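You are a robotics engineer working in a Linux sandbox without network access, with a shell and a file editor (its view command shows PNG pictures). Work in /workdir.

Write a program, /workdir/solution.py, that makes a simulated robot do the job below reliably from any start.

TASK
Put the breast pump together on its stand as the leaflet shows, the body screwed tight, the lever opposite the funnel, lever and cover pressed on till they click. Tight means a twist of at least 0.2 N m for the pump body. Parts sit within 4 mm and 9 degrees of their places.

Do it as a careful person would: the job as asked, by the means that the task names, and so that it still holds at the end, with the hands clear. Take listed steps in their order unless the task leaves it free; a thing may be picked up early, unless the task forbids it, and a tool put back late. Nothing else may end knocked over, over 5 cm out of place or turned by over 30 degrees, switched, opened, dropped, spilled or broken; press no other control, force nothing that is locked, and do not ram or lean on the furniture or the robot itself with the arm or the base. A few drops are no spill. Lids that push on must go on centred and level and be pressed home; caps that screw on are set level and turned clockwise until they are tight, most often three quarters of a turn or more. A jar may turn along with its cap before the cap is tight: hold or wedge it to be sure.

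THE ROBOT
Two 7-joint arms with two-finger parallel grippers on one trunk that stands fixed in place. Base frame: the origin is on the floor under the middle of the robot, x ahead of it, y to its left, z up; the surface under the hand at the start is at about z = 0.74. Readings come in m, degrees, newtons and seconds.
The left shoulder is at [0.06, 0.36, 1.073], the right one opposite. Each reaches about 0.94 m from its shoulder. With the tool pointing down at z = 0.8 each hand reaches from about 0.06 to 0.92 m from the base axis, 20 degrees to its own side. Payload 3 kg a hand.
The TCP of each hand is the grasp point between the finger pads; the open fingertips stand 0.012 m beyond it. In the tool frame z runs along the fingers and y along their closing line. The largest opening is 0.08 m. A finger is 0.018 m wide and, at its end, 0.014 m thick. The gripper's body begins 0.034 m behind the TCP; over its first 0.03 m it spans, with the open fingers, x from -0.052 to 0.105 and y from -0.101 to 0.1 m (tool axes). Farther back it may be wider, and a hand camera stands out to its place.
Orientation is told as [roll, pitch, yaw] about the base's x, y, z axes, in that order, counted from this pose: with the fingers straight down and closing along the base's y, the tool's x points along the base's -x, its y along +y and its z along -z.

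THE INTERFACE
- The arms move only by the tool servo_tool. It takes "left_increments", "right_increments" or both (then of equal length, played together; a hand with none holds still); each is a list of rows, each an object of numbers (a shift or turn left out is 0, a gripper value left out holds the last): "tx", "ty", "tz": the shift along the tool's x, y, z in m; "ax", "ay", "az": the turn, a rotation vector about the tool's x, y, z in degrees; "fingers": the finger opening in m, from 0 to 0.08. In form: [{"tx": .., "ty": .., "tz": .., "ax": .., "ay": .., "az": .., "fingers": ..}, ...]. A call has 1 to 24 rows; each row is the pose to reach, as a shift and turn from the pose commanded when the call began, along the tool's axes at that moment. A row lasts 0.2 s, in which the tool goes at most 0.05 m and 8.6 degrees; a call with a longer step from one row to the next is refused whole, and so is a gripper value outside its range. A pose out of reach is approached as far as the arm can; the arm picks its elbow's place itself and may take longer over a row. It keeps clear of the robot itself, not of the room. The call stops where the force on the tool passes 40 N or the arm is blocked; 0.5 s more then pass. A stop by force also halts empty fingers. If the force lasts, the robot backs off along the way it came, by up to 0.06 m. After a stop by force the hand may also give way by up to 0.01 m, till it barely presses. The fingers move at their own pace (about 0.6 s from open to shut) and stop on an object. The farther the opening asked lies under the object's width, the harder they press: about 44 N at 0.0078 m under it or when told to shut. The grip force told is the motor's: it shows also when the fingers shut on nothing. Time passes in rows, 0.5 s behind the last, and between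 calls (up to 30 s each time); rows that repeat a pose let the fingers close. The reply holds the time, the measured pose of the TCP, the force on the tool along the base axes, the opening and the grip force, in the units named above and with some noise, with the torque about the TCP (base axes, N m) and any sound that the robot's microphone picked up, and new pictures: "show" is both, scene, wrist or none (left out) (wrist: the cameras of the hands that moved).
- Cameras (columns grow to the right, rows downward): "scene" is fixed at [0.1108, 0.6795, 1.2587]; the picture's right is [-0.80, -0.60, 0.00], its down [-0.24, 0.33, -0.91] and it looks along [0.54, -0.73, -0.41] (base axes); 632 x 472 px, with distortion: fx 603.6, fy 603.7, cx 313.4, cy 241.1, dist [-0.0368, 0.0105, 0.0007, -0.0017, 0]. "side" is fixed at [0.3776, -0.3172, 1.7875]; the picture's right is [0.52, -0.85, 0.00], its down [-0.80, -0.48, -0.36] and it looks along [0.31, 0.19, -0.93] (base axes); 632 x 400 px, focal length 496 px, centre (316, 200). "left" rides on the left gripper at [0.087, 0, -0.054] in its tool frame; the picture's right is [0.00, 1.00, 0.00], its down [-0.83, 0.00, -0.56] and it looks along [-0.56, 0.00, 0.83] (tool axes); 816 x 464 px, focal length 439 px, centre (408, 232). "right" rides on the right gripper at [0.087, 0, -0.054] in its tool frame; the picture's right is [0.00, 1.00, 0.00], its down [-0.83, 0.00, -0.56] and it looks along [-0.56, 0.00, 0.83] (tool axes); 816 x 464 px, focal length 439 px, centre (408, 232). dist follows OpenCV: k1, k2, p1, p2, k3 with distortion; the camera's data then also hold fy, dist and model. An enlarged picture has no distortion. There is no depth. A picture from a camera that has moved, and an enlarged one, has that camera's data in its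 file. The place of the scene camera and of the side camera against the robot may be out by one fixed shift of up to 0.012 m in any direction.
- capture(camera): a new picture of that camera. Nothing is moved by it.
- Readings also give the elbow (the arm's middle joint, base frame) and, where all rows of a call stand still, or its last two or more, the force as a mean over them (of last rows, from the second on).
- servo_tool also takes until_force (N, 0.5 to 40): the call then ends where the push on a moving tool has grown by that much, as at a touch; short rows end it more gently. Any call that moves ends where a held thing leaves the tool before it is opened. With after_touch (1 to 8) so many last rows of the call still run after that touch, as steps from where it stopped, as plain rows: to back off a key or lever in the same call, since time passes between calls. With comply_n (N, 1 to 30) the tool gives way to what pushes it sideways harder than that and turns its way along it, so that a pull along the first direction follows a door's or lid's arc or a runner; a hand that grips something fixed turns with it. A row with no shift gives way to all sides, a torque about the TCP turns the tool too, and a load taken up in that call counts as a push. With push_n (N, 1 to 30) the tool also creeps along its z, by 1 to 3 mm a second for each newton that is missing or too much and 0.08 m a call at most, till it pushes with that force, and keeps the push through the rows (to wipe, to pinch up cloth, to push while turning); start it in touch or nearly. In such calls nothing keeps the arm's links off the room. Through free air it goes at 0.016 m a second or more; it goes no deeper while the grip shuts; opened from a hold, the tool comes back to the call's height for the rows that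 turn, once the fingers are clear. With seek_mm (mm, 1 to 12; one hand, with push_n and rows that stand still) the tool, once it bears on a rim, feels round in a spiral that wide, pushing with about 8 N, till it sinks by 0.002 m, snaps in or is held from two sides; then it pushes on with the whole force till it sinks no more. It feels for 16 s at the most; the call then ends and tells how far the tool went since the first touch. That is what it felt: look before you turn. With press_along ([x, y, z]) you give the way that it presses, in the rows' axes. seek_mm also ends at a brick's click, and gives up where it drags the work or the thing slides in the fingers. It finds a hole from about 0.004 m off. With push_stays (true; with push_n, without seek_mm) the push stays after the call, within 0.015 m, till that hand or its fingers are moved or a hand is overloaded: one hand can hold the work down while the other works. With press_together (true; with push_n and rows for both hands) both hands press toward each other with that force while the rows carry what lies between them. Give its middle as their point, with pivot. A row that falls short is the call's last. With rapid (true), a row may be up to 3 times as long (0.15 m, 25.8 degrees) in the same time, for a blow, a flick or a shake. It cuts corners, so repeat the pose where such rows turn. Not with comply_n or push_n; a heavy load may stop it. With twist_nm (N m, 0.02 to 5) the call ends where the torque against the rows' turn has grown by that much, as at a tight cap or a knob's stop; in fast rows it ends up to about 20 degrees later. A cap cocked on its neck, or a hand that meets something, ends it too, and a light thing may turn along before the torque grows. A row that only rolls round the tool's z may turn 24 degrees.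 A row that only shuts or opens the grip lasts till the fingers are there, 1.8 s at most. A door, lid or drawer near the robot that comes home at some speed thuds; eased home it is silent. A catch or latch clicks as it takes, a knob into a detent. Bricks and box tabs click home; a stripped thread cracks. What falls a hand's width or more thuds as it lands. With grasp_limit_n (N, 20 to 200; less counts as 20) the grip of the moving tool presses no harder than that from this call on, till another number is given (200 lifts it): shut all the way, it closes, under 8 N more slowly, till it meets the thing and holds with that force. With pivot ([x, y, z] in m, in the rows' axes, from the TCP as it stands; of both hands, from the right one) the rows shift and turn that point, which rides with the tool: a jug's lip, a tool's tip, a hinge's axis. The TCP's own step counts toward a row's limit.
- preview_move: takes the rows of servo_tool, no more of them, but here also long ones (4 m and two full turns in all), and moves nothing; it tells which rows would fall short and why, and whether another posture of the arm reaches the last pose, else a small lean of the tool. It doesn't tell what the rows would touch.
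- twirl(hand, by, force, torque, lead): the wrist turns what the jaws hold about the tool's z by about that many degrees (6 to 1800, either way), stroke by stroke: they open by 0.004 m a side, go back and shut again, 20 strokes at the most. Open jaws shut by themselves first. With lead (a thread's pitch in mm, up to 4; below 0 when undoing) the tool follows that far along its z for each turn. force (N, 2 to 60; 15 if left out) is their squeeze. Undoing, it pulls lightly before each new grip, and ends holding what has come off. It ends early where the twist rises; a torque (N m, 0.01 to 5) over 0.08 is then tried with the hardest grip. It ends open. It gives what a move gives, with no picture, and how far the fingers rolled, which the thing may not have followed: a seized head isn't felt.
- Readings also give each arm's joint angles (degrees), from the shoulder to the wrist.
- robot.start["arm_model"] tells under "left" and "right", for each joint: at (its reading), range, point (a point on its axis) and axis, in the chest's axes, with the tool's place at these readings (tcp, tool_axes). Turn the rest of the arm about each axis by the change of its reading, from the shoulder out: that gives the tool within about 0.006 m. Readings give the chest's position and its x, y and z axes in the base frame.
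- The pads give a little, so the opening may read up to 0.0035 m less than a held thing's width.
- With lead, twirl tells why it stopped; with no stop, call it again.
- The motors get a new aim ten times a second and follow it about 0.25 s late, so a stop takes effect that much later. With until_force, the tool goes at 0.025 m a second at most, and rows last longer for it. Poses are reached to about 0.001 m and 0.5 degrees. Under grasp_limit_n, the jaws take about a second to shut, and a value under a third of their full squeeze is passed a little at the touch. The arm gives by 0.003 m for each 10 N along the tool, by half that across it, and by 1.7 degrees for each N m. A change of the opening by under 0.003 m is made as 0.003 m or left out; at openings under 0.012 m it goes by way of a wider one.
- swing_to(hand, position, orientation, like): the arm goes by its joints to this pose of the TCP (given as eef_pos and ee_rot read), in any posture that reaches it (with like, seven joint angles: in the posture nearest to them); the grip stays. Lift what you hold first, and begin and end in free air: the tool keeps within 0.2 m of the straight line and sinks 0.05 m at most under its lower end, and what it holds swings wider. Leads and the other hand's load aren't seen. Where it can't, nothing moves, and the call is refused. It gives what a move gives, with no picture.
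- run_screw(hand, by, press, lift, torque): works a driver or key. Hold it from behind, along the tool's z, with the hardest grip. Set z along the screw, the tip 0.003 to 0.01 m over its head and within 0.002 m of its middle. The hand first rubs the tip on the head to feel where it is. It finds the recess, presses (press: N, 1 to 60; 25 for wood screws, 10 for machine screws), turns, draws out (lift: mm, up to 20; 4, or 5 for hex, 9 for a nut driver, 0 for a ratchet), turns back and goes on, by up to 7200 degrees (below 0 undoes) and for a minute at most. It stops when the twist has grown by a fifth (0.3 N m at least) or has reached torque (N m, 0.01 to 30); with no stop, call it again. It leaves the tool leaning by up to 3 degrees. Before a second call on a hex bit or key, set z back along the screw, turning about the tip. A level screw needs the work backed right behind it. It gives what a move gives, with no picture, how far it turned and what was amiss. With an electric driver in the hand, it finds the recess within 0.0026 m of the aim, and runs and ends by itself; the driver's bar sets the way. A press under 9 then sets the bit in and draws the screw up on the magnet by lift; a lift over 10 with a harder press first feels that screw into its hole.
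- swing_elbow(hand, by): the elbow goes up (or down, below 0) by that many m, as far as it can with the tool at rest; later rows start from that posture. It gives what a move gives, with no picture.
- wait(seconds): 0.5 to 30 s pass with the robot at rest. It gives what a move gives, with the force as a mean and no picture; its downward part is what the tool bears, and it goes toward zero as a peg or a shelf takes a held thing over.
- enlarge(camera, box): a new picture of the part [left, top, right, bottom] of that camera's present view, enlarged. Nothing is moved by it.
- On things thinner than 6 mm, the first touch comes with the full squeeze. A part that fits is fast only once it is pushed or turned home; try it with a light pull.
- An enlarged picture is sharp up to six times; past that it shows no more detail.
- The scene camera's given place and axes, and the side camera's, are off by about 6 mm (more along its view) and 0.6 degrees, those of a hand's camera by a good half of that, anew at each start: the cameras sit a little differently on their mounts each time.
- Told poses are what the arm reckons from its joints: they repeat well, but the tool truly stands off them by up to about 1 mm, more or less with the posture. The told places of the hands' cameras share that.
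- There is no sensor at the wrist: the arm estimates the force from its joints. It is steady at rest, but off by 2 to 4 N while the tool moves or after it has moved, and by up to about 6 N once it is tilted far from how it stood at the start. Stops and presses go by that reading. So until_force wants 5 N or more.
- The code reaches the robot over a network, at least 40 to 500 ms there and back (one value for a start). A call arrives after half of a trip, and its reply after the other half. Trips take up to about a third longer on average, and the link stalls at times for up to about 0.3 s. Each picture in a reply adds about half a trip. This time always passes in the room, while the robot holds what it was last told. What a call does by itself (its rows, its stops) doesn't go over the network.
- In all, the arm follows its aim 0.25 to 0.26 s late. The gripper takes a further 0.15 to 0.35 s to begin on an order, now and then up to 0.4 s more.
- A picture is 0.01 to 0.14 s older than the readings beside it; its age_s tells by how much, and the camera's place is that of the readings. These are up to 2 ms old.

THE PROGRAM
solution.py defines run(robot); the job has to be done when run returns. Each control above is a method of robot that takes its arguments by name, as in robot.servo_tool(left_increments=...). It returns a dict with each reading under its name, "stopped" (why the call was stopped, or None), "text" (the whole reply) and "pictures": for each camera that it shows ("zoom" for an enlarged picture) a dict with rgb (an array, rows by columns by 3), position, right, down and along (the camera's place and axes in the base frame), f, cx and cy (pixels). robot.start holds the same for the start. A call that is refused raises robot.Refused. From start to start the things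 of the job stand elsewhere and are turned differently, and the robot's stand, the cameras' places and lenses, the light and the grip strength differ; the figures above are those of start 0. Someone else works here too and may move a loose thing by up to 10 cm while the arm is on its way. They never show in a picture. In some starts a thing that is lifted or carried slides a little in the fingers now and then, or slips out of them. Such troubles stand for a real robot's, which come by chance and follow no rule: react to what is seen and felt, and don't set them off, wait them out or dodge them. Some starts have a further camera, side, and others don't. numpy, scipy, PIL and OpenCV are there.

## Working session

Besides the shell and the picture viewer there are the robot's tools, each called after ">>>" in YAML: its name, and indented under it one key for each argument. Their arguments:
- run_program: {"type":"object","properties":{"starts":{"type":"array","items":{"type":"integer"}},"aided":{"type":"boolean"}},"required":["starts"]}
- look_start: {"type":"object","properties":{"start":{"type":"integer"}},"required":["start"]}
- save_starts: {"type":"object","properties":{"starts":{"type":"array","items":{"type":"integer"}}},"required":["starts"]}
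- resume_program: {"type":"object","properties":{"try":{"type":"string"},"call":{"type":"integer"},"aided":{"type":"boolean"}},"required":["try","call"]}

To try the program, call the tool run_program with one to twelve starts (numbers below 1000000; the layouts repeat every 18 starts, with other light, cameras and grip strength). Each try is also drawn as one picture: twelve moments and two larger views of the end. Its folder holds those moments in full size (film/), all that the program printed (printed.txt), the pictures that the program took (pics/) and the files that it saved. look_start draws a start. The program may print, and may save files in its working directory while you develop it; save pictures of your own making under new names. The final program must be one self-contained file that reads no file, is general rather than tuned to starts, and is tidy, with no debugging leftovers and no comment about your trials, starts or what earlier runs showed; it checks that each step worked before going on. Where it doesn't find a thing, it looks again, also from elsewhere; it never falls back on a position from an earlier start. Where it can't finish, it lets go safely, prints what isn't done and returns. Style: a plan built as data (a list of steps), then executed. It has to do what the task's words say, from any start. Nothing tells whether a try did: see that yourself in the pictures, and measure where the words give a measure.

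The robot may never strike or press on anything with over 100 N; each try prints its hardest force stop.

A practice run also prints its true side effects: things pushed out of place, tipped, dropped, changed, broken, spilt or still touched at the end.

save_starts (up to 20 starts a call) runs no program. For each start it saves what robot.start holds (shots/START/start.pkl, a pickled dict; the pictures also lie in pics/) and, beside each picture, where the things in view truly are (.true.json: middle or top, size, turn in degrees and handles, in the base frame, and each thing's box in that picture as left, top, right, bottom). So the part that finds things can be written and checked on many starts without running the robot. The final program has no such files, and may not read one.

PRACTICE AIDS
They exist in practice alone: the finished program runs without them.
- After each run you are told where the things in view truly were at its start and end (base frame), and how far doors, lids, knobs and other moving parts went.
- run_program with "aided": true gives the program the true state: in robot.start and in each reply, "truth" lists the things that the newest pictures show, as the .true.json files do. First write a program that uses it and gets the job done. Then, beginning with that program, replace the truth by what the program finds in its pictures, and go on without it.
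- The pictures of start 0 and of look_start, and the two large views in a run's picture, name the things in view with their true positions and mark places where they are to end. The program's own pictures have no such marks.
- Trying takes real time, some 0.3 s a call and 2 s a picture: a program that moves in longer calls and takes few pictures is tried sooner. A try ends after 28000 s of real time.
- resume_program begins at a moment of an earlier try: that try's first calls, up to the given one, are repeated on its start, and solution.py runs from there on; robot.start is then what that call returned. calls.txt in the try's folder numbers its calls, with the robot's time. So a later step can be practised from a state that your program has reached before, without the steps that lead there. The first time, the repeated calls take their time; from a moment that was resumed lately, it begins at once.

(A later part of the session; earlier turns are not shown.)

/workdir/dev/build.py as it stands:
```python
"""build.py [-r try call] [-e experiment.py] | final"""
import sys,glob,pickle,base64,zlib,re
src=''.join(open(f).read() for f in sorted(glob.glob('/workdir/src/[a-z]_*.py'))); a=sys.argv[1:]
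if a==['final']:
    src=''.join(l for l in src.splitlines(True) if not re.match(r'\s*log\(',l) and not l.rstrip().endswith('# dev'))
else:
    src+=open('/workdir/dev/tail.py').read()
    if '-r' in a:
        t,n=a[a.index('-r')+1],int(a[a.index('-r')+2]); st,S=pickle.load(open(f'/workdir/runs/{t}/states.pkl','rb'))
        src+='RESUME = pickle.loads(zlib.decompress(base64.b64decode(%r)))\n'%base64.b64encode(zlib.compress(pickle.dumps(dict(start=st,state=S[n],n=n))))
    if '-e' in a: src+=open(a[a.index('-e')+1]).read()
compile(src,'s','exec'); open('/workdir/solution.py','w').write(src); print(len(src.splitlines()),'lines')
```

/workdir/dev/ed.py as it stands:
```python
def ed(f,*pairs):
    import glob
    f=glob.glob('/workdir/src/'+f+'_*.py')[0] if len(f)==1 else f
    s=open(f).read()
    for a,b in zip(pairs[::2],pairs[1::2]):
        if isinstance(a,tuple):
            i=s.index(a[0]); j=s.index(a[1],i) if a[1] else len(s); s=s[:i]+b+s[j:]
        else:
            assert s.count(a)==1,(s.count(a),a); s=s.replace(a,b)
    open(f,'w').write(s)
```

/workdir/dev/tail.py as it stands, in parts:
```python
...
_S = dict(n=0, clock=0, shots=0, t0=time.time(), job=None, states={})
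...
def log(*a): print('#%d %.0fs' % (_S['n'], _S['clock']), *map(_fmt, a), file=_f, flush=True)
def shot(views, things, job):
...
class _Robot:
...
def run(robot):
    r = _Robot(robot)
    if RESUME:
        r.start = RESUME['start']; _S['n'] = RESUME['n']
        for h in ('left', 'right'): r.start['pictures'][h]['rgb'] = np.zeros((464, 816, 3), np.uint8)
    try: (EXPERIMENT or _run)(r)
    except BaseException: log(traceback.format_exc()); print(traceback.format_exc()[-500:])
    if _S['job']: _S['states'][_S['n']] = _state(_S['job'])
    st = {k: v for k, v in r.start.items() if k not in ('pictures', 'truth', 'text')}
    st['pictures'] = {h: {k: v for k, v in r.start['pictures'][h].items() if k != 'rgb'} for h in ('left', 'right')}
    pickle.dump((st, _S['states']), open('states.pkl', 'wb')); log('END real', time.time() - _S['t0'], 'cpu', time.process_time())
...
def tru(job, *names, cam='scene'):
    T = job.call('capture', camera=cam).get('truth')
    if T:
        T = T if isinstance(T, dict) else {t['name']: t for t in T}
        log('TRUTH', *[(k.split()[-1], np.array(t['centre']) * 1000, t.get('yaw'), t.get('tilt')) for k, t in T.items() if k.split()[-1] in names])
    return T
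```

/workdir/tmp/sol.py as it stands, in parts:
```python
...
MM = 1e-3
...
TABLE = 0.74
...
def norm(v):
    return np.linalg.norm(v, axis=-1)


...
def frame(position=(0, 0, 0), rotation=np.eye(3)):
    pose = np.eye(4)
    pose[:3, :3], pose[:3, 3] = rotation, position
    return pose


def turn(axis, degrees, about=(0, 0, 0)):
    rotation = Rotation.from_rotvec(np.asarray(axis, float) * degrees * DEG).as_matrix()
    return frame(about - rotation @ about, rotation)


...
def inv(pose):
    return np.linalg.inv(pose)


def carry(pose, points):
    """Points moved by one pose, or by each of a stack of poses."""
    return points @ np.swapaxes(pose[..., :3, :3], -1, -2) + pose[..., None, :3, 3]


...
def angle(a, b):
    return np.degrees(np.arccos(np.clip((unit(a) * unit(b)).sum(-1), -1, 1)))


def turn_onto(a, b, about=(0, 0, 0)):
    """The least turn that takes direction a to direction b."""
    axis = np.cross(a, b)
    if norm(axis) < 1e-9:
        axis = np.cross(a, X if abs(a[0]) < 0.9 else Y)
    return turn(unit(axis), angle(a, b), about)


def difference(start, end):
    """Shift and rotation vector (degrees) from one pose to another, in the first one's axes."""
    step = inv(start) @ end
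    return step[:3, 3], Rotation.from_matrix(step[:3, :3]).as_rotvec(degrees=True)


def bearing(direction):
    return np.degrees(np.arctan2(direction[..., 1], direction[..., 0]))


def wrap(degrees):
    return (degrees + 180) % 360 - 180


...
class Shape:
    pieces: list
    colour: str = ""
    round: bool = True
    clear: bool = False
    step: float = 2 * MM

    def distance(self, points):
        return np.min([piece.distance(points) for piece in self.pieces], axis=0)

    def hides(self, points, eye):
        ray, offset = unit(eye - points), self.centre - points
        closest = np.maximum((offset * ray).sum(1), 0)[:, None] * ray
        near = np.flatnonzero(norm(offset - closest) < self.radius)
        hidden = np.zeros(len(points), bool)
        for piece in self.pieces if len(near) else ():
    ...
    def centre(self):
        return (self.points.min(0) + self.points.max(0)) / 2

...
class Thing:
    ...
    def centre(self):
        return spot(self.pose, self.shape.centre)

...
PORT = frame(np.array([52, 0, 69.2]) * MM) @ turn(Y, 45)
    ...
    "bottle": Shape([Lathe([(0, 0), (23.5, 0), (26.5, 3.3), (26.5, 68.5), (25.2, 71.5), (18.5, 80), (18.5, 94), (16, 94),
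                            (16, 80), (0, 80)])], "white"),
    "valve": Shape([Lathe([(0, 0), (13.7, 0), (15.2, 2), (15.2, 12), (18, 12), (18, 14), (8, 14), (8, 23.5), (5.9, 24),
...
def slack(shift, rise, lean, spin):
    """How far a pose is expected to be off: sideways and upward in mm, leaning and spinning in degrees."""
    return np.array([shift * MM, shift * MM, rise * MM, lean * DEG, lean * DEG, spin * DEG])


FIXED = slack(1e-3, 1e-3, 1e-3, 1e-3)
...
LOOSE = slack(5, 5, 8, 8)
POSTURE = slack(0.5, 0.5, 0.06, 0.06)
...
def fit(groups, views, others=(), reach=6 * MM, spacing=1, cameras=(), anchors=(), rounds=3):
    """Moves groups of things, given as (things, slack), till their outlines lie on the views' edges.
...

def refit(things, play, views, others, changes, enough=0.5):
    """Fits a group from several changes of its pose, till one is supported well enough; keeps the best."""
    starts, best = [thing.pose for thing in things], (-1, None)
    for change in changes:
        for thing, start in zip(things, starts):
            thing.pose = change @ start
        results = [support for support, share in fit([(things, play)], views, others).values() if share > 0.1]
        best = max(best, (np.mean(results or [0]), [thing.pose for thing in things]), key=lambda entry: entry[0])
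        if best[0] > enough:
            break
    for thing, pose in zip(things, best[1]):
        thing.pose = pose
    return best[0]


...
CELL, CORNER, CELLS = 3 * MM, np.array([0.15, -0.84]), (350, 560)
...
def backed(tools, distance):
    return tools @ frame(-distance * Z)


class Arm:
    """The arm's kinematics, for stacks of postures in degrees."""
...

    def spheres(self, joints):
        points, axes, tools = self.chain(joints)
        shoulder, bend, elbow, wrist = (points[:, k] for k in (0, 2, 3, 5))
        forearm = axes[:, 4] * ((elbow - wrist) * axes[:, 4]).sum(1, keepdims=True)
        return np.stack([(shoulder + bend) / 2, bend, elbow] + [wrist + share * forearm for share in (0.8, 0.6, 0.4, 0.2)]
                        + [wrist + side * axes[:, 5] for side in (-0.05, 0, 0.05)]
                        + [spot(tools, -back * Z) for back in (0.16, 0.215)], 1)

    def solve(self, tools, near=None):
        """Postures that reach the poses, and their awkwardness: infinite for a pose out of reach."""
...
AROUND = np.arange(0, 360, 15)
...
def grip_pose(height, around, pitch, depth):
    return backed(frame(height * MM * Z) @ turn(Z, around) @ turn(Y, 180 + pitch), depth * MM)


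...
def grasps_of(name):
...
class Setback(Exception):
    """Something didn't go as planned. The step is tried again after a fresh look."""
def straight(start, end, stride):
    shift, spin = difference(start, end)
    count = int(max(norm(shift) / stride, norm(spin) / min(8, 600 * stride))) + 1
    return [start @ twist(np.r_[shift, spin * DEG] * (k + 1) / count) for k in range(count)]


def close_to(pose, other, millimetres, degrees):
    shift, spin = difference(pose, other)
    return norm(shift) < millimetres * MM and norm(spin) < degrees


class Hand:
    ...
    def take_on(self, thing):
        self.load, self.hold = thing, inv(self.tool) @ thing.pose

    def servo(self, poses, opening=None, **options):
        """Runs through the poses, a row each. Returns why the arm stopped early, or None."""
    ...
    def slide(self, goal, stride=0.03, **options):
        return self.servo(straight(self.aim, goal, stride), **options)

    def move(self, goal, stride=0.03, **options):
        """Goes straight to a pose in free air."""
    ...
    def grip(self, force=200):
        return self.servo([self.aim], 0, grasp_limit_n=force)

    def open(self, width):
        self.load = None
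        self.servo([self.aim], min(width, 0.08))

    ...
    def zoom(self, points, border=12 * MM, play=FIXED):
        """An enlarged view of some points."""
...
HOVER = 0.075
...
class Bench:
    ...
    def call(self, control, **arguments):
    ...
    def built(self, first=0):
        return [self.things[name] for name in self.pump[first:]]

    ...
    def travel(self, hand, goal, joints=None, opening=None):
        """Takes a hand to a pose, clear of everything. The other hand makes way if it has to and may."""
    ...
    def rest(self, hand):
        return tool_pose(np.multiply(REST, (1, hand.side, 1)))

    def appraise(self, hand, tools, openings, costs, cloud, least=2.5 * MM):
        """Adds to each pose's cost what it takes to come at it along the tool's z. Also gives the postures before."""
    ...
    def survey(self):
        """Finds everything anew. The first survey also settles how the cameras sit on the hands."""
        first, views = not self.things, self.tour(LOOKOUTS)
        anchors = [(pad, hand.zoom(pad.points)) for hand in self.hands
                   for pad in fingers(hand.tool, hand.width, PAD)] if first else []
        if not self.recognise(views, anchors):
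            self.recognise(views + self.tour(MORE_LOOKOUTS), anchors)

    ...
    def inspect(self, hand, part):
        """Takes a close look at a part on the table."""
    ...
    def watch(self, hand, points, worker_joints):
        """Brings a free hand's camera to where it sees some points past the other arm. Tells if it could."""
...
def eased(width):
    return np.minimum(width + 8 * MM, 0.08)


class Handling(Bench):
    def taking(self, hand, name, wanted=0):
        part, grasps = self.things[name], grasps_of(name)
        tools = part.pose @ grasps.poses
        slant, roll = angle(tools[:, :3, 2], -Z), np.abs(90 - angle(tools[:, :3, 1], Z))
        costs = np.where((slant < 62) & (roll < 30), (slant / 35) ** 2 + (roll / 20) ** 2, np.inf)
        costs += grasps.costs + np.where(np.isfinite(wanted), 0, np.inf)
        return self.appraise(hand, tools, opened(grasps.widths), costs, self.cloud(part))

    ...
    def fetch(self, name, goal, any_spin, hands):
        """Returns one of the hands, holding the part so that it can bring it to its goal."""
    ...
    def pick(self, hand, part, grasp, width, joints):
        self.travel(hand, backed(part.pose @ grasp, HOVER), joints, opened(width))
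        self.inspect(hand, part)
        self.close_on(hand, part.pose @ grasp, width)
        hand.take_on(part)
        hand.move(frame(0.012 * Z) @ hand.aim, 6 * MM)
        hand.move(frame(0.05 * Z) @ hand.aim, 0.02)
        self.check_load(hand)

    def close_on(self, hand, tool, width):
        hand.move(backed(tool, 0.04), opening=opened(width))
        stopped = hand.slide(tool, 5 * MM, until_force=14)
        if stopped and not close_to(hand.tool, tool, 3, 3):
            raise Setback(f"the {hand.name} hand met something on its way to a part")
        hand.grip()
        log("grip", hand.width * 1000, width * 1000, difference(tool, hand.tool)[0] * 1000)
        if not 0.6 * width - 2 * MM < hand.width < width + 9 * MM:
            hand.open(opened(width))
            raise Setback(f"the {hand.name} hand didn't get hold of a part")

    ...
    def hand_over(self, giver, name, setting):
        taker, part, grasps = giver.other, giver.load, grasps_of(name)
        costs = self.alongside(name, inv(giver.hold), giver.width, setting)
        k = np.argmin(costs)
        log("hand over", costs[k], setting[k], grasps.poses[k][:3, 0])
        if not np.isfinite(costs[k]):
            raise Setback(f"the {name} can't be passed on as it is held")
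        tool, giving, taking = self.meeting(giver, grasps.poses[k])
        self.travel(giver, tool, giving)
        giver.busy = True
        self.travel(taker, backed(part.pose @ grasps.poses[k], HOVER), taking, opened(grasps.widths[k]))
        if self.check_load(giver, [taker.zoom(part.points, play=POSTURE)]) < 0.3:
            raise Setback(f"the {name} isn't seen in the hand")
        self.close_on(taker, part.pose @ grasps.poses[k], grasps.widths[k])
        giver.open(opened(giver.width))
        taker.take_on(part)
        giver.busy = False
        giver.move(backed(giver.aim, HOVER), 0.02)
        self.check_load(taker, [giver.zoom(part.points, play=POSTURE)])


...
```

View /workdir/tmp/a.png

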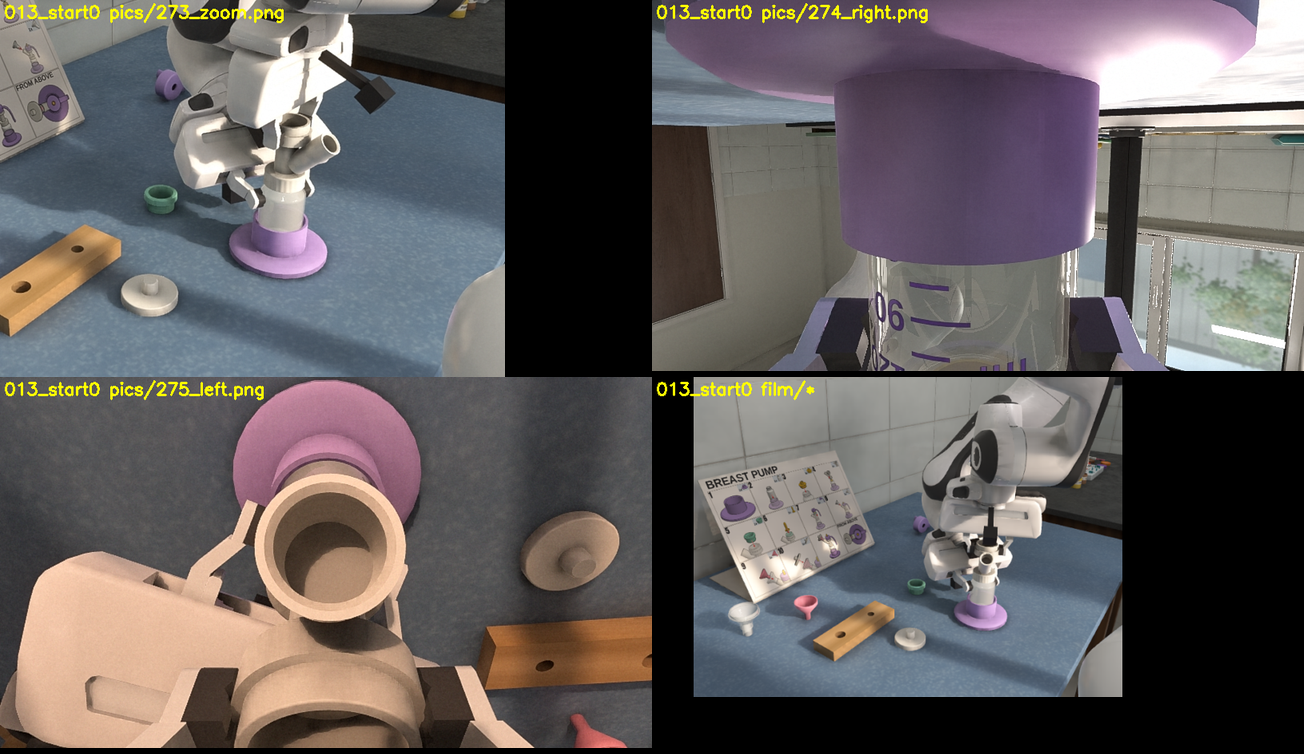

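```bash
cd /workdir && cat > src/i_job.py <<'EOF'
# ------------------------------------------------------------------ putting the parts together

def above(height):
    return frame(height * MM * Z)


def upright(pose):
    return turn_onto(pose[:3, 2], Z, pose[:3, 3]) @ pose


@dataclass
class Seat:
    """Where a part belongs on another, how many mm it travels once they overlap, and the push that it needs."""
    onto: str
    place: np.ndarray
    depth: float
    force: float = 7
    clicks: bool = False
    thread: float = 0


SEATS = {
    "bottle": Seat("stand", above(12), 34),
    "valve": Seat("bottle", above(82), 12),
    "body": Seat("bottle", above(81), 25, thread=6),
    "diaphragm": Seat("body", above(64), 16, 30),
    "stem": Seat("diaphragm", above(3), 21, 30),
    "lever": Seat("body", above(70), 43, 30, clicks=True),
    "funnel": Seat("body", PORT @ above(-18), 18, 30),
    "cushion": Seat("funnel", above(14), 45, 30),
    "cover": Seat("funnel", above(53), 6, 30, clicks=True),
}
PITCH = 3


class Assembly(Handling):
    KEEP = ("fitter",)  # dev
    fitter = "left"

    def push(self, hand, direction, force, unloaded, farthest, click=False):
        """Leans along a direction till the arm bears that force, or till a click."""
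        start = hand.tool[:3, 3]
        for _ in range(25):
            missing, gone = force - (unloaded - hand.force) @ direction, (hand.tool[:3, 3] - start) @ direction
            log("push", force - missing, gone * 1000, "give", (hand.aim - hand.tool)[:3, 3] @ direction * 1000, hand.force - unloaded, hand.width * 1000)
            if missing < 2 or (click and "click" in self.heard) or gone > farthest:
                break
            goal = frame(min(0.33 * missing, 3) * MM * direction) @ hand.aim
            if hand.servo(straight(hand.aim, goal, 2 * MM) + [goal] * 2):
                break

    def let_go(self, hand, back=HOVER):
        """Takes the strain off a hand, opens it and draws it back."""
        if not close_to(hand.aim, hand.tool, 1, 1):
            hand.slide(hand.tool, 3 * MM)
        hand.open(eased(hand.width + 2 * MM))
        hand.slide(backed(hand.aim, 0.02), 0.01)
        hand.move(backed(hand.aim, back - 0.02))
        hand.busy = False

    def free_spot(self, part, room):
        """A place on the table that both arms reach well, with room round it."""
        spots = np.vstack([part.centre[:2], np.mgrid[0.38:0.76:0.01, -0.26:0.27:0.01].reshape(2, -1).T])
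        free = cKDTree(self.cloud(part)[:, :2]).query(spots)[0]
        inland = ndimage.map_coordinates(self.table_top, ((spots - CORNER) / CELL).T[::-1], order=0)
        reach = np.max([norm(spots - hand.arm.points[0, :2]) for hand in self.hands], axis=0)
        merit = (np.minimum(free, room) + 0.3 * np.minimum(inland, 0.15) - 1.5 * norm(spots - (0.55, 0)) ** 2
                 - 3 * np.maximum(reach - 0.73, 0) - (np.minimum(free, inland) < part.shape.radius + 0.015))
        merit[0] += 0.025
        return spots[np.argmax(merit)]

    def bring(self, hand, goal, any_spin):
        """The tool's pose that puts the load at its goal, and the posture just before it."""
        tools = np.array([goal @ turn(Z, spin) @ inv(hand.hold) for spin in (AROUND if any_spin else [0])])
        joints, costs = self.appraise(hand, tools, eased(hand.width), np.zeros(len(tools)), self.cloud(), -3 * MM)
        costs += np.abs(joints - hand.joints).max(1) / 300
        k = np.argmin(costs)
        if not np.isfinite(costs[k]):
            raise Setback("a part can't be brought to its place as it is held")
        return tools[k], joints[k]

    def set_out(self, name):
        """Sets the stand where both hands can work on it."""
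        part = self.things[name]
        goal = frame(np.r_[self.free_spot(part, 0.15), TABLE])
        log("spot", goal[:3, 3], part.centre)
        if norm((goal - part.pose)[:2, 3]) > 5 * MM or part.pose[2, 2] < 0.99:
            hand = self.fetch(name, goal, True, self.hands)
            tool, joints = self.bring(hand, goal, True)
            self.travel(hand, frame(0.07 * Z) @ tool, joints)
            unloaded = hand.force
            hand.move(frame(0.012 * Z) @ tool, 0.015)
            hand.slide(tool, 4 * MM, until_force=14)
            self.push(hand, -Z, 6, unloaded, 0.015)
            self.let_go(hand)
            part.pose = frame(np.r_[part.centre[:2], TABLE])
            self.inspect(hand, part)
        self.pump.append(name)

    # -------------------------------------------------------------- fitting a part

    def column(self):
        """What stands in the stand, put back at its known height; or else the stand."""
        column = self.built(1)
        lift = frame((TABLE + SEATS["bottle"].place[2, 3] - self.things["bottle"].pose[2, 3]) * Z)
        for thing in column:
            thing.pose = lift @ thing.pose
        return column[::-1] or self.built()

    def goal(self, name, out=0):
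        return self.things[SEATS[name].onto].pose @ SEATS[name].place @ above(out)

    def offset(self, name):
        """How far a part is out of its seat and beside it, in mm, and by how many degrees it is askew."""
        pose = inv(self.goal(name)) @ self.things[name].pose
        askew = norm(difference(np.eye(4), pose)[1]) if name == "lever" else angle(pose[:3, 2], Z)
        return pose[2, 3] / MM, norm(pose[:2, 3]) / MM, askew

    def close_views(self, hands, points):
        return [hand.zoom(points, 8 * MM, POSTURE if k else FIXED) for k, hand in enumerate(hands)]

    def measure(self, hands, focus):
        """Fits the first hand's load and the pump to close views from the hands."""
        part, column = hands[0].load, self.column()
        points = np.vstack([thing.points for thing in column])
        views = self.close_views(hands, np.vstack([points[norm(points - focus) < 0.06], part.points]))
        was, hold = column[0].pose, hands[0].hold  # dev
        for reach in (3 * MM, 6 * MM):
            result = fit([([part], LOOSE), (column, slack(3, 0.7, 1, 8))], views, self.things.values(), reach)
            seen = max([result[thing][0] for thing in column if result[thing][1] > 0.1], default=0)
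            log("measure", np.array(list(result.values())).ravel(), "pump", (column[0].pose - was)[:3, 3] * 1000, angle(column[-1].pose[:3, 2], Z), "hold", (inv(hands[0].tool) @ part.pose - hold)[:3, 3] * 1000, shot(views, [part] + column, self))
            if min(seen, result[part][0]) > 0.5:
                break
        hands[0].take_on(part)
        if min(seen, result[part][0]) < 0.3:
            raise Setback("the pump or the held part isn't where it was")

    def line_up(self, name, hands):
        """Brings the held part before its seat, till the pictures show it in line."""
        part, hand, out = self.things[name], hands[0], SEATS[name].depth + 7
        for lap in range(5):
            self.measure(hands, self.goal(name, out)[:3, 3])
            goal = self.goal(name, out)
            if name != "lever":
                goal = frame(goal[:3, 3], (turn_onto(part.pose[:3, 2], goal[:3, 2]) @ part.pose)[:3, :3])
            log("line up", difference(part.pose, goal)[0] * 1000, difference(part.pose, goal)[1])
            settled = lap and close_to(part.pose, goal, 1.5, 2)
            hand.slide(goal @ inv(part.pose) @ hand.aim, 6 * MM)
            if settled:
                return
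        raise Setback(f"the {name} can't be lined up")

    def review(self, name, hands):
        """Measures how a part sits on the pump."""
        part, column = self.things[name], [thing for thing in self.column() if thing is not self.things[name]]
        views = self.close_views(hands, np.vstack([part.points, self.things[SEATS[name].onto].points]))
        result = fit([([part], slack(2, 3, 3, 8)), (column, slack(2, 0.7, 1, 8))], views, self.things.values(), 3 * MM)
        log("review", name, np.array(list(result.values())).ravel(), self.offset(name), shot(views, [part] + column, self))
        tru(self, name, SEATS[name].onto, "stand")  # dev

    def insert(self, name):
        """Fetches a part, lines it up with its seat and puts it in."""
        part, seat, any_spin = self.things[name], SEATS[name], name != "lever"
        slanted = self.goal(name)[2, 2] < 0.9
        short = 7 if name == "cushion" else seat.thread
        hand = self.fetch(name, self.goal(name, short), any_spin, [h for h in self.hands if h.name == self.fitter or not slanted])
        tool, joints = self.bring(hand, self.goal(name, short), any_spin)
        axis = self.goal(name)[:3, 2]
        line = np.array([frame((out - short) * MM * axis) @ tool for out in (seat.depth + 18, short, seat.depth + 50)])
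        postures = hand.arm.solve(line, joints)[0]
        self.travel(hand, line[2], postures[2])
        hand.busy, hands = True, [hand]
        if slanted:
            self.brace(hand.other, bearing(axis) + np.array([-100, -90, 90, 100]))
        elif self.watch(hand.other, carry(self.goal(name, seat.depth / 2), part.shape.points), postures):
            hands.append(hand.other)
        hand.move(line[0])
        self.line_up(name, hands)
        axis, unloaded, self.heard = self.goal(name)[:3, 2], hand.force, ""
        hand.slide(frame((short - self.offset(name)[0]) * MM * axis) @ hand.aim, 4 * MM, until_force=15)
        log("in", self.offset(name), hand.force - unloaded)
        self.push(hand, -axis, seat.force, unloaded, (self.offset(name)[0] + 4) * MM, seat.clicks)
        log("pushed", "click" in self.heard, self.offset(name))
        self.let_go(hand)
        self.review(name, hands)
        if slanted:
            self.let_go(hand.other, 0.16)
        self.pump.append(name)

    # -------------------------------------------------------------- holding the bottle and turning the body

    def side_holds(self, hand, bearings, cloud):
        """Poses that hold the bottle from the side, pointing along the bearings; their postures and costs."""
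        bottle = self.things["bottle"].pose
        base = frame(bottle[:3, 3]) @ turn_onto(Z, bottle[:3, 2])
        tools = np.array([base @ grip_pose(60, around, -63, 8) for around in bearings])
        return tools, *self.appraise(hand, tools, 0.07, np.zeros(len(tools)), cloud)

    def brace(self, hand, bearings):
        tools, joints, costs = self.side_holds(hand, bearings, self.cloud(*self.built()))
        k = np.argmin(costs)
        log("brace", hand.name, bearings[k], costs[k])
        if not np.isfinite(costs[k]):
            raise Setback("there is no room to hold the bottle")
        self.travel(hand, backed(tools[k], 0.16), joints[k], 0.07)
        self.close_on(hand, tools[k], 0.053, 30)
        hand.busy = True

    def grip_ring(self, hand, way, arounds=(0, 180)):
        """Takes the body from above, so that the wrist has the most room to turn that way: 1 is clockwise."""
        body = self.things["body"]
        if hand.load:
            self.let_go(hand, 0.05)
        grasps = np.array([grip_pose(66, around, 0, 3.5) for around in arounds])
        joints, costs = hand.arm.solve(body.pose @ grasps)
        k = np.argmax(np.where(np.isfinite(costs), hand.arm.roll_room(joints, way), -1))
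        self.travel(hand, backed(body.pose @ grasps[k], 0.05), joints[k], 0.064)
        self.review("body", [hand])
        self.close_on(hand, upright(body.pose @ above(66)) @ above(-66) @ grasps[k], 0.05)
        hand.take_on(body)
        hand.busy = True

    def stroke(self, hand, degrees, press=False, step=12, **options):
        """Rolls the hand clockwise; with press, it leans on the thread and follows it down."""
        rolls = np.linspace(0, degrees, int(abs(degrees) / step) + 2)
        sinks = (2 + rolls * PITCH / 360) * press
        return hand.servo([above(-sink) @ hand.aim @ turn(Z, roll) for roll, sink in zip(rolls, sinks)], **options)

    def turn_body(self, hand, degrees, press=False):
        way = np.sign(degrees)
        while degrees * way > 3:
            if not hand.load or hand.arm.roll_room(hand.joints, way) < min(abs(degrees), 100):
                self.grip_ring(hand, way)
            part = way * np.clip(hand.arm.roll_room(hand.joints, way), 3, abs(degrees))
            self.stroke(hand, part, press)
            log("stroke", part, hand.force, hand.torque, hand.joints)
            degrees -= part

    def port_bearing(self):
        return bearing(self.things["body"].pose[:3, 0])

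    def screw(self, name):
        """Runs the body down its thread, then holds the bottle and tightens it."""
        body, choices = self.things[name], []
        for holder in self.hands:
            costs = self.side_holds(holder, AROUND, self.cloud(*self.built()))[2]
            starts = np.array([frame(body.pose[:3, 3]) @ grip_pose(66, around + 225, 0, 3.5) for around in AROUND])
            joints, awkward = holder.other.arm.solve(starts)
            costs += awkward + np.maximum(70 - holder.other.arm.roll_room(joints, 1), 0) / 10
            choices += [(cost, holder, around) for cost, around in zip(costs, AROUND)]
        cost, holder, around = min(choices, key=lambda choice: choice[0])
        hand, least = holder.other, max(self.offset(name)[0] - 0.5, 0) * 360 / PITCH
        log("screw", cost, holder.name, around, least)
        self.travel(holder, self.rest(holder))
        self.turn_body(hand, least + (self.port_bearing() - least - around - 45) % 360, press=True)
        self.grip_ring(hand, 1, [180])
        self.brace(holder, [around])
        start = hand.aim
        for _ in range(16):
            slack_twist = hand.torque[2] - holder.torque[2]
            stopped = self.stroke(hand, min(90, hand.arm.roll_room(hand.joints, 1)), step=3, twist_nm=0.6)
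            twist_ = (hand.torque[2] - holder.torque[2] - slack_twist) / 2
            log("tighten", difference(start, hand.tool)[1], twist_, hand.torque, holder.torque)
            if stopped and twist_ > 0.3:
                break
            if not stopped:
                holder.open(0.062)
                hand.slide(start)
                holder.grip(30)
        else:
            raise Setback("the body doesn't get tight")
        tru(self, "body", "bottle")  # dev
        self.let_go(holder, 0.16)

    def face(self, name):
        """Turns the pump in its stand so that one hand can work on the port while the other holds the bottle."""
        body, choices = self.things[name], []
        cloud = self.cloud(*self.built(), *(self.things[part] for part in ("diaphragm", "stem", "lever", "funnel")))
        for hand in self.hands:
            tools, holding, costs = self.side_holds(hand.other, AROUND, cloud)
            holders = hand.other.arm.spheres(hand.other.arm.solve(tools, holding)[0])
            far = sum(not np.isfinite(self.taking(hand, part, grasps_of(part).seating)[1].min())
                      for part in ("funnel", "cushion", "cover") if part not in self.pump)
            for k, side in itertools.product(np.flatnonzero(np.isfinite(costs)), (-95, 95)):
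                port = frame(body.pose[:3, 3]) @ turn(Z, AROUND[k] + side) @ PORT
                tools = np.array([port @ grip_pose(50, around, 0, 0) for around in AROUND[::3]])
                joints, awkward = hand.arm.solve(tools)
                awkward += hand.arm.solve(backed(tools, 0.1), joints)[1]
                gaps = norm(hand.arm.spheres(joints)[:, :, None] - holders[k]) - Arm.RADII - Arm.RADII[:, None]
                awkward += 3 * np.exp(-gaps.min((1, 2)) / 0.02)
                choices.append((costs[k] + np.sort(awkward)[1] / 2 + 3 * far, hand, AROUND[k] + side))
        cost, hand, around = min(choices, key=lambda choice: choice[0])
        self.fitter = hand.name
        log("face", cost, hand.name, around, self.port_bearing())
        hand = hand.other if hand.other.load else hand
        self.turn_body(hand, wrap(self.port_bearing() - around))
        if hand.load:
            self.let_go(hand)
        self.review(name, [hand])


EOF
cat > src/z_plan.py <<'EOF'
PLAN = [
    (Assembly.set_out, "stand"),
    (Assembly.insert, "bottle"),
    (Assembly.insert, "valve"),
    (Assembly.insert, "body"),
    (Assembly.screw, "body"),
    (Assembly.face, "body"),
    (Assembly.insert, "diaphragm"),
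    (Assembly.insert, "stem"),
    (Assembly.insert, "lever"),
    (Assembly.insert, "funnel"),
    (Assembly.insert, "cushion"),
    (Assembly.insert, "cover"),
]


def run(robot):
    job = Assembly(robot)
    if not job.things:
        job.survey()
    while job.done < len(PLAN):
        action, name = PLAN[job.done]
        log("STEP", action.__name__, name)
        action(job, name)
        job.done += 1
EOF
cd dev && python3 - <<'EOF'
from ed import ed
ed('i','KEEP = ("fitter",)  # dev\n','KEEP = ("fitter", "done")  # dev\n    done = 0\n')
ed('e','''    def spheres(self, joints):''','''    def roll_room(self, joints, way):
        """How many degrees the wrist can still roll: way is 1 for clockwise, as seen along the tool, or -1."""
        return self.high[6] - joints[..., 6] if way * self.roll > 0 else joints[..., 6] - self.low[6]

    def spheres(self, joints):''')
ed('h','def close_on(self, hand, tool, width):','def close_on(self, hand, tool, width, force=200):','hand.grip()','hand.grip(force)',
 'self.close_on(hand, part.pose @ grasp, width)','self.close_on(hand, part.pose @ grasp, width, part.shape.grip)',
 'self.close_on(taker, part.pose @ grasps.poses[k], grasps.widths[k])','self.close_on(taker, part.pose @ grasps.poses[k], grasps.widths[k], part.shape.grip)')
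ed('a','    step: float = 2 * MM\n','    step: float = 2 * MM\n    grip: float = 200\n')
ed('b','(16, 80), (0, 80)])], "white"),','(16, 80), (0, 80)])], "white", grip=20),')
ed('c',('    for change in changes:','        best = max'),'''    for change, reach in [(changes[0], 2.5 * MM)] + [(change, 6 * MM) for change in changes]:
        for thing, start in zip(things, starts):
            thing.pose = change @ start
        results = [support for support, share in fit([(things, play)], views, others, reach).values() if share > 0.1]
''','enough=0.5','enough=0.6')
ed('/workdir/dev/tail.py',"    T = job.call('capture', camera=cam).get('truth')","    if not _S.get('aided'): return\n    T = job.call('capture', camera=cam).get('truth')","    r = _Robot(robot)\n","    r = _Robot(robot); _S['aided'] = 'truth' in robot.start\n")
EOF
cd .. && python3 dev/build.py
```

```text
1733 lines
```

>>> run_program:
  starts: [0,2,6]
  aided: true

```text
start 0: the program ran to its end; ended at 58 s after 35 calls; force stops 0; side effects: none; picture: runs/014_start0/film.png
truly, at the start (base frame, m): pump stand middle [0.569, -0.15, 0.763], turned 167.0 degrees; collecting bottle middle [0.724, 0.051, 0.787], turned 54.0 degrees; pump valve middle [0.85, -0.231, 0.752], turned 178.0 degrees; pump diaphragm middle [0.608, -0.032, 0.752], turned 180.0 degrees; pump stem middle [0.672, -0.267, 0.763], turned -177.0 degrees; pump funnel middle [0.781, 0.315, 0.769], turned -69.0 degrees; funnel cushion middle [0.728, 0.203, 0.762], turned 60.0 degrees; pump body middle [0.748, -0.177, 0.76], turned -119.0 degrees; pump lever middle [0.849, -0.37, 0.761], turned -96.0 degrees; funnel cover middle [0.508, 0.128, 0.752], turned -120.0 degrees; funnel block middle [0.61,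 0.175, 0.751], turned -90.0 degrees; lever post middle [0.69, -0.37, 0.787], turned -90.0 degrees; leaflet middle [0.962, 0.033, 0.873], turned -90.0 degrees
truly, at the end (base frame, m): pump stand middle [0.472, -0.076, 0.763], turned 143.0 degrees; collecting bottle middle [0.724, 0.051, 0.787], turned 54.0 degrees; pump valve middle [0.85, -0.231, 0.752], turned 178.0 degrees; pump diaphragm middle [0.608, -0.032, 0.752], turned 180.0 degrees; pump stem middle [0.672, -0.267, 0.763], turned -177.0 degrees; pump funnel middle [0.781, 0.315, 0.769], turned -69.0 degrees; funnel cushion middle [0.728, 0.203, 0.762], turned 60.0 degrees; pump body middle [0.748, -0.177, 0.76], turned -119.0 degrees; pump lever middle [0.849, -0.37, 0.761], turned -96.0 degrees; funnel cover middle [0.508, 0.128, 0.752], turned -120.0 degrees; funnel block middle [0.61, 0.175, 0.751], turned -90.0 degrees; lever post middle [0.69, -0.37, 0.787], turned -90.0 degrees
~~~^^^
  File "solution.py", line 1662, in run
    action(job, name)
    ~~~~~~^^^^^^^^^^^
  File "solution.py", line 1427, in set_out
    self.travel(hand, frame(0.07 * Z) @ tool, joints)
    ~~~~~~~~~~~^^^^^^^^^^^^^^^^^^^^^^^^^^^^^^^^^^^^^^
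  File "solution.py", line 1066, in travel
    raise Setback(f"the {hand.name} arm was stopped: {stopped}")
<run_path>.Setback: the left arm was stopped: stopped in row 6 (left hand): the held thing left the tool; the commanded pose is now the measured one

start 2: the program ran to its end; ended at 75 s after 55 calls; force stops 0; side effects: none; picture: runs/014_start2/film.png
truly, at the start (base frame, m): pump stand middle [0.492, 0.101, 0.763], turned 111.0 degrees; collecting bottle middle [0.644, 0.15, 0.787], turned 149.0 degrees; pump valve middle [0.728, 0.253, 0.752], turned -12.0 degrees; pump diaphragm middle [0.499, -0.082, 0.752], turned 104.0 degrees; pump stem middle [0.584, -0.123, 0.763], turned -49.0 degrees; pump funnel middle [0.42, 0.238, 0.769], turned 3.0 degrees; funnel cushion middle [0.709, 0.364, 0.762], turned 21.0 degrees; pump body middle [0.504, 0.385, 0.76], turned -93.0 degrees; pump lever middle [0.729, -0.025, 0.761], turned 77.0 degrees; funnel cover middle [0.774, 0.116, 0.752], turned 98.0 degrees; lever post middle [0.69, -0.22, 0.787], turned -90.0 degrees; funnel block middle [0.61, 0.325, 0.751], turned -90.0 degrees; leaflet middle [0.929, 0.176, 0.873], turned -92.0 degrees
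truly, at the end (base frame, m): pump stand middle [0.492, 0.101, 0.763], turned 111.0 degrees; collecting bottle middle [0.493, 0.102, 0.799], turned 149.0 degrees; pump valve middle [0.69, 0.201, 0.752], turned -11.0 degrees; pump diaphragm middle [0.499, -0.082, 0.752], turned 104.0 degrees; pump stem middle [0.584, -0.123, 0.763], turned -49.0 degrees; pump funnel middle [0.42, 0.238, 0.769], turned 3.0 degrees; funnel cushion middle [0.709, 0.364, 0.762], turned 21.0 degrees; pump body middle [0.504, 0.385, 0.76], turned -93.0 degrees; pump lever middle [0.729, -0.025, 0.761], turned 77.0 degrees; funnel cover middle [0.774, 0.116, 0.752], turned 98.0 degrees; funnel block middle [0.61, 0.325, 0.751], turned -90.0 degrees; leaflet middle [0.929, 0.176, 0.873], turned -92.0 degrees; lever post middle [0.69, -0.22, 0.787], turned -90.0 degrees
elf.fitter or not slanted])
  File "solution.py", line 1243, in fetch
    self.pick(hand, self.things[name], grasps.poses[k], grasps.widths[k], joints)
    ~~~~~~~~~^^^^^^^^^^^^^^^^^^^^^^^^^^^^^^^^^^^^^^^^^^^^^^^^^^^^^^^^^^^^^^^^^^^^
  File "solution.py", line 1250, in pick
    self.inspect(hand, part)
    ~~~~~~~~~~~~^^^^^^^^^^^^
  File "solution.py", line 1173, in inspect
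    raise Setback("a part isn't lying as it was seen before")
<run_path>.Setback: a part isn't lying as it was seen before

start 6: the program ran to its end; ended at 339 s after 239 calls; force stops 0; side effects: none; picture: runs/014_start6/film.png
truly, at the start (base frame, m): pump stand middle [0.729, 0.176, 0.763], turned 59.0 degrees; collecting bottle middle [0.546, 0.054, 0.787], turned -53.0 degrees; pump valve middle [0.552, 0.175, 0.752], turned 171.0 degrees; pump diaphragm middle [0.666, 0.055, 0.752], turned 10.0 degrees; pump stem middle [0.771, 0.004, 0.763], turned -156.0 degrees; pump funnel middle [0.653, 0.539, 0.769], turned 141.0 degrees; funnel cushion middle [0.547, 0.243, 0.762], turned -174.0 degrees; pump body middle [0.709, 0.32, 0.78], turned -76.0 degrees; pump lever middle [0.723, -0.178, 0.76], turned 54.0 degrees; funnel cover middle [0.711, 0.433, 0.752], turned -4.0 degrees; lever post middle [0.67, -0.232, 0.787], turned -63.0 degrees; funnel block middle [0.61, 0.375, 0.751], turned -90.0 degrees
truly, at the end (base frame, m): pump stand middle [0.5, -0.118, 0.763], turned 13.0 degrees; collecting bottle middle [0.499, -0.119, 0.799], turned -9.0 degrees; pump valve middle [0.5, -0.119, 0.846], turned -145.0 degrees; pump diaphragm middle [0.667, 0.055, 0.752], turned 8.0 degrees; pump stem middle [0.771, 0.004, 0.763], turned -156.0 degrees; pump funnel middle [0.653, 0.539, 0.769], turned 141.0 degrees; funnel cushion middle [0.547, 0.243, 0.762], turned -174.0 degrees; pump body middle [0.502, -0.101, 0.873], turned -100.0 degrees; pump lever middle [0.723, -0.178, 0.76], turned 54.0 degrees; funnel cover middle [0.711, 0.433, 0.752], turned -4.0 degrees; lever post middle [0.67, -0.232, 0.787], turned -63.0 degrees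; leaflet middle [0.946, 0.141, 0.873], turned -91.0 degrees; funnel block middle [0.61, 0.375, 0.751], turned -90.0 degrees
(hand, self.things[name], grasps.poses[k], grasps.widths[k], joints)
    ~~~~~~~~~^^^^^^^^^^^^^^^^^^^^^^^^^^^^^^^^^^^^^^^^^^^^^^^^^^^^^^^^^^^^^^^^^^^^
  File "solution.py", line 1251, in pick
    self.close_on(hand, part.pose @ grasp, width, part.shape.grip)
    ~~~~~~~~~~~~~^^^^^^^^^^^^^^^^^^^^^^^^^^^^^^^^^^^^^^^^^^^^^^^^^
  File "solution.py", line 1266, in close_on
    raise Setback(f"the {hand.name} hand didn't get hold of a part")
<run_path>.Setback: the left hand didn't get hold of a part
```

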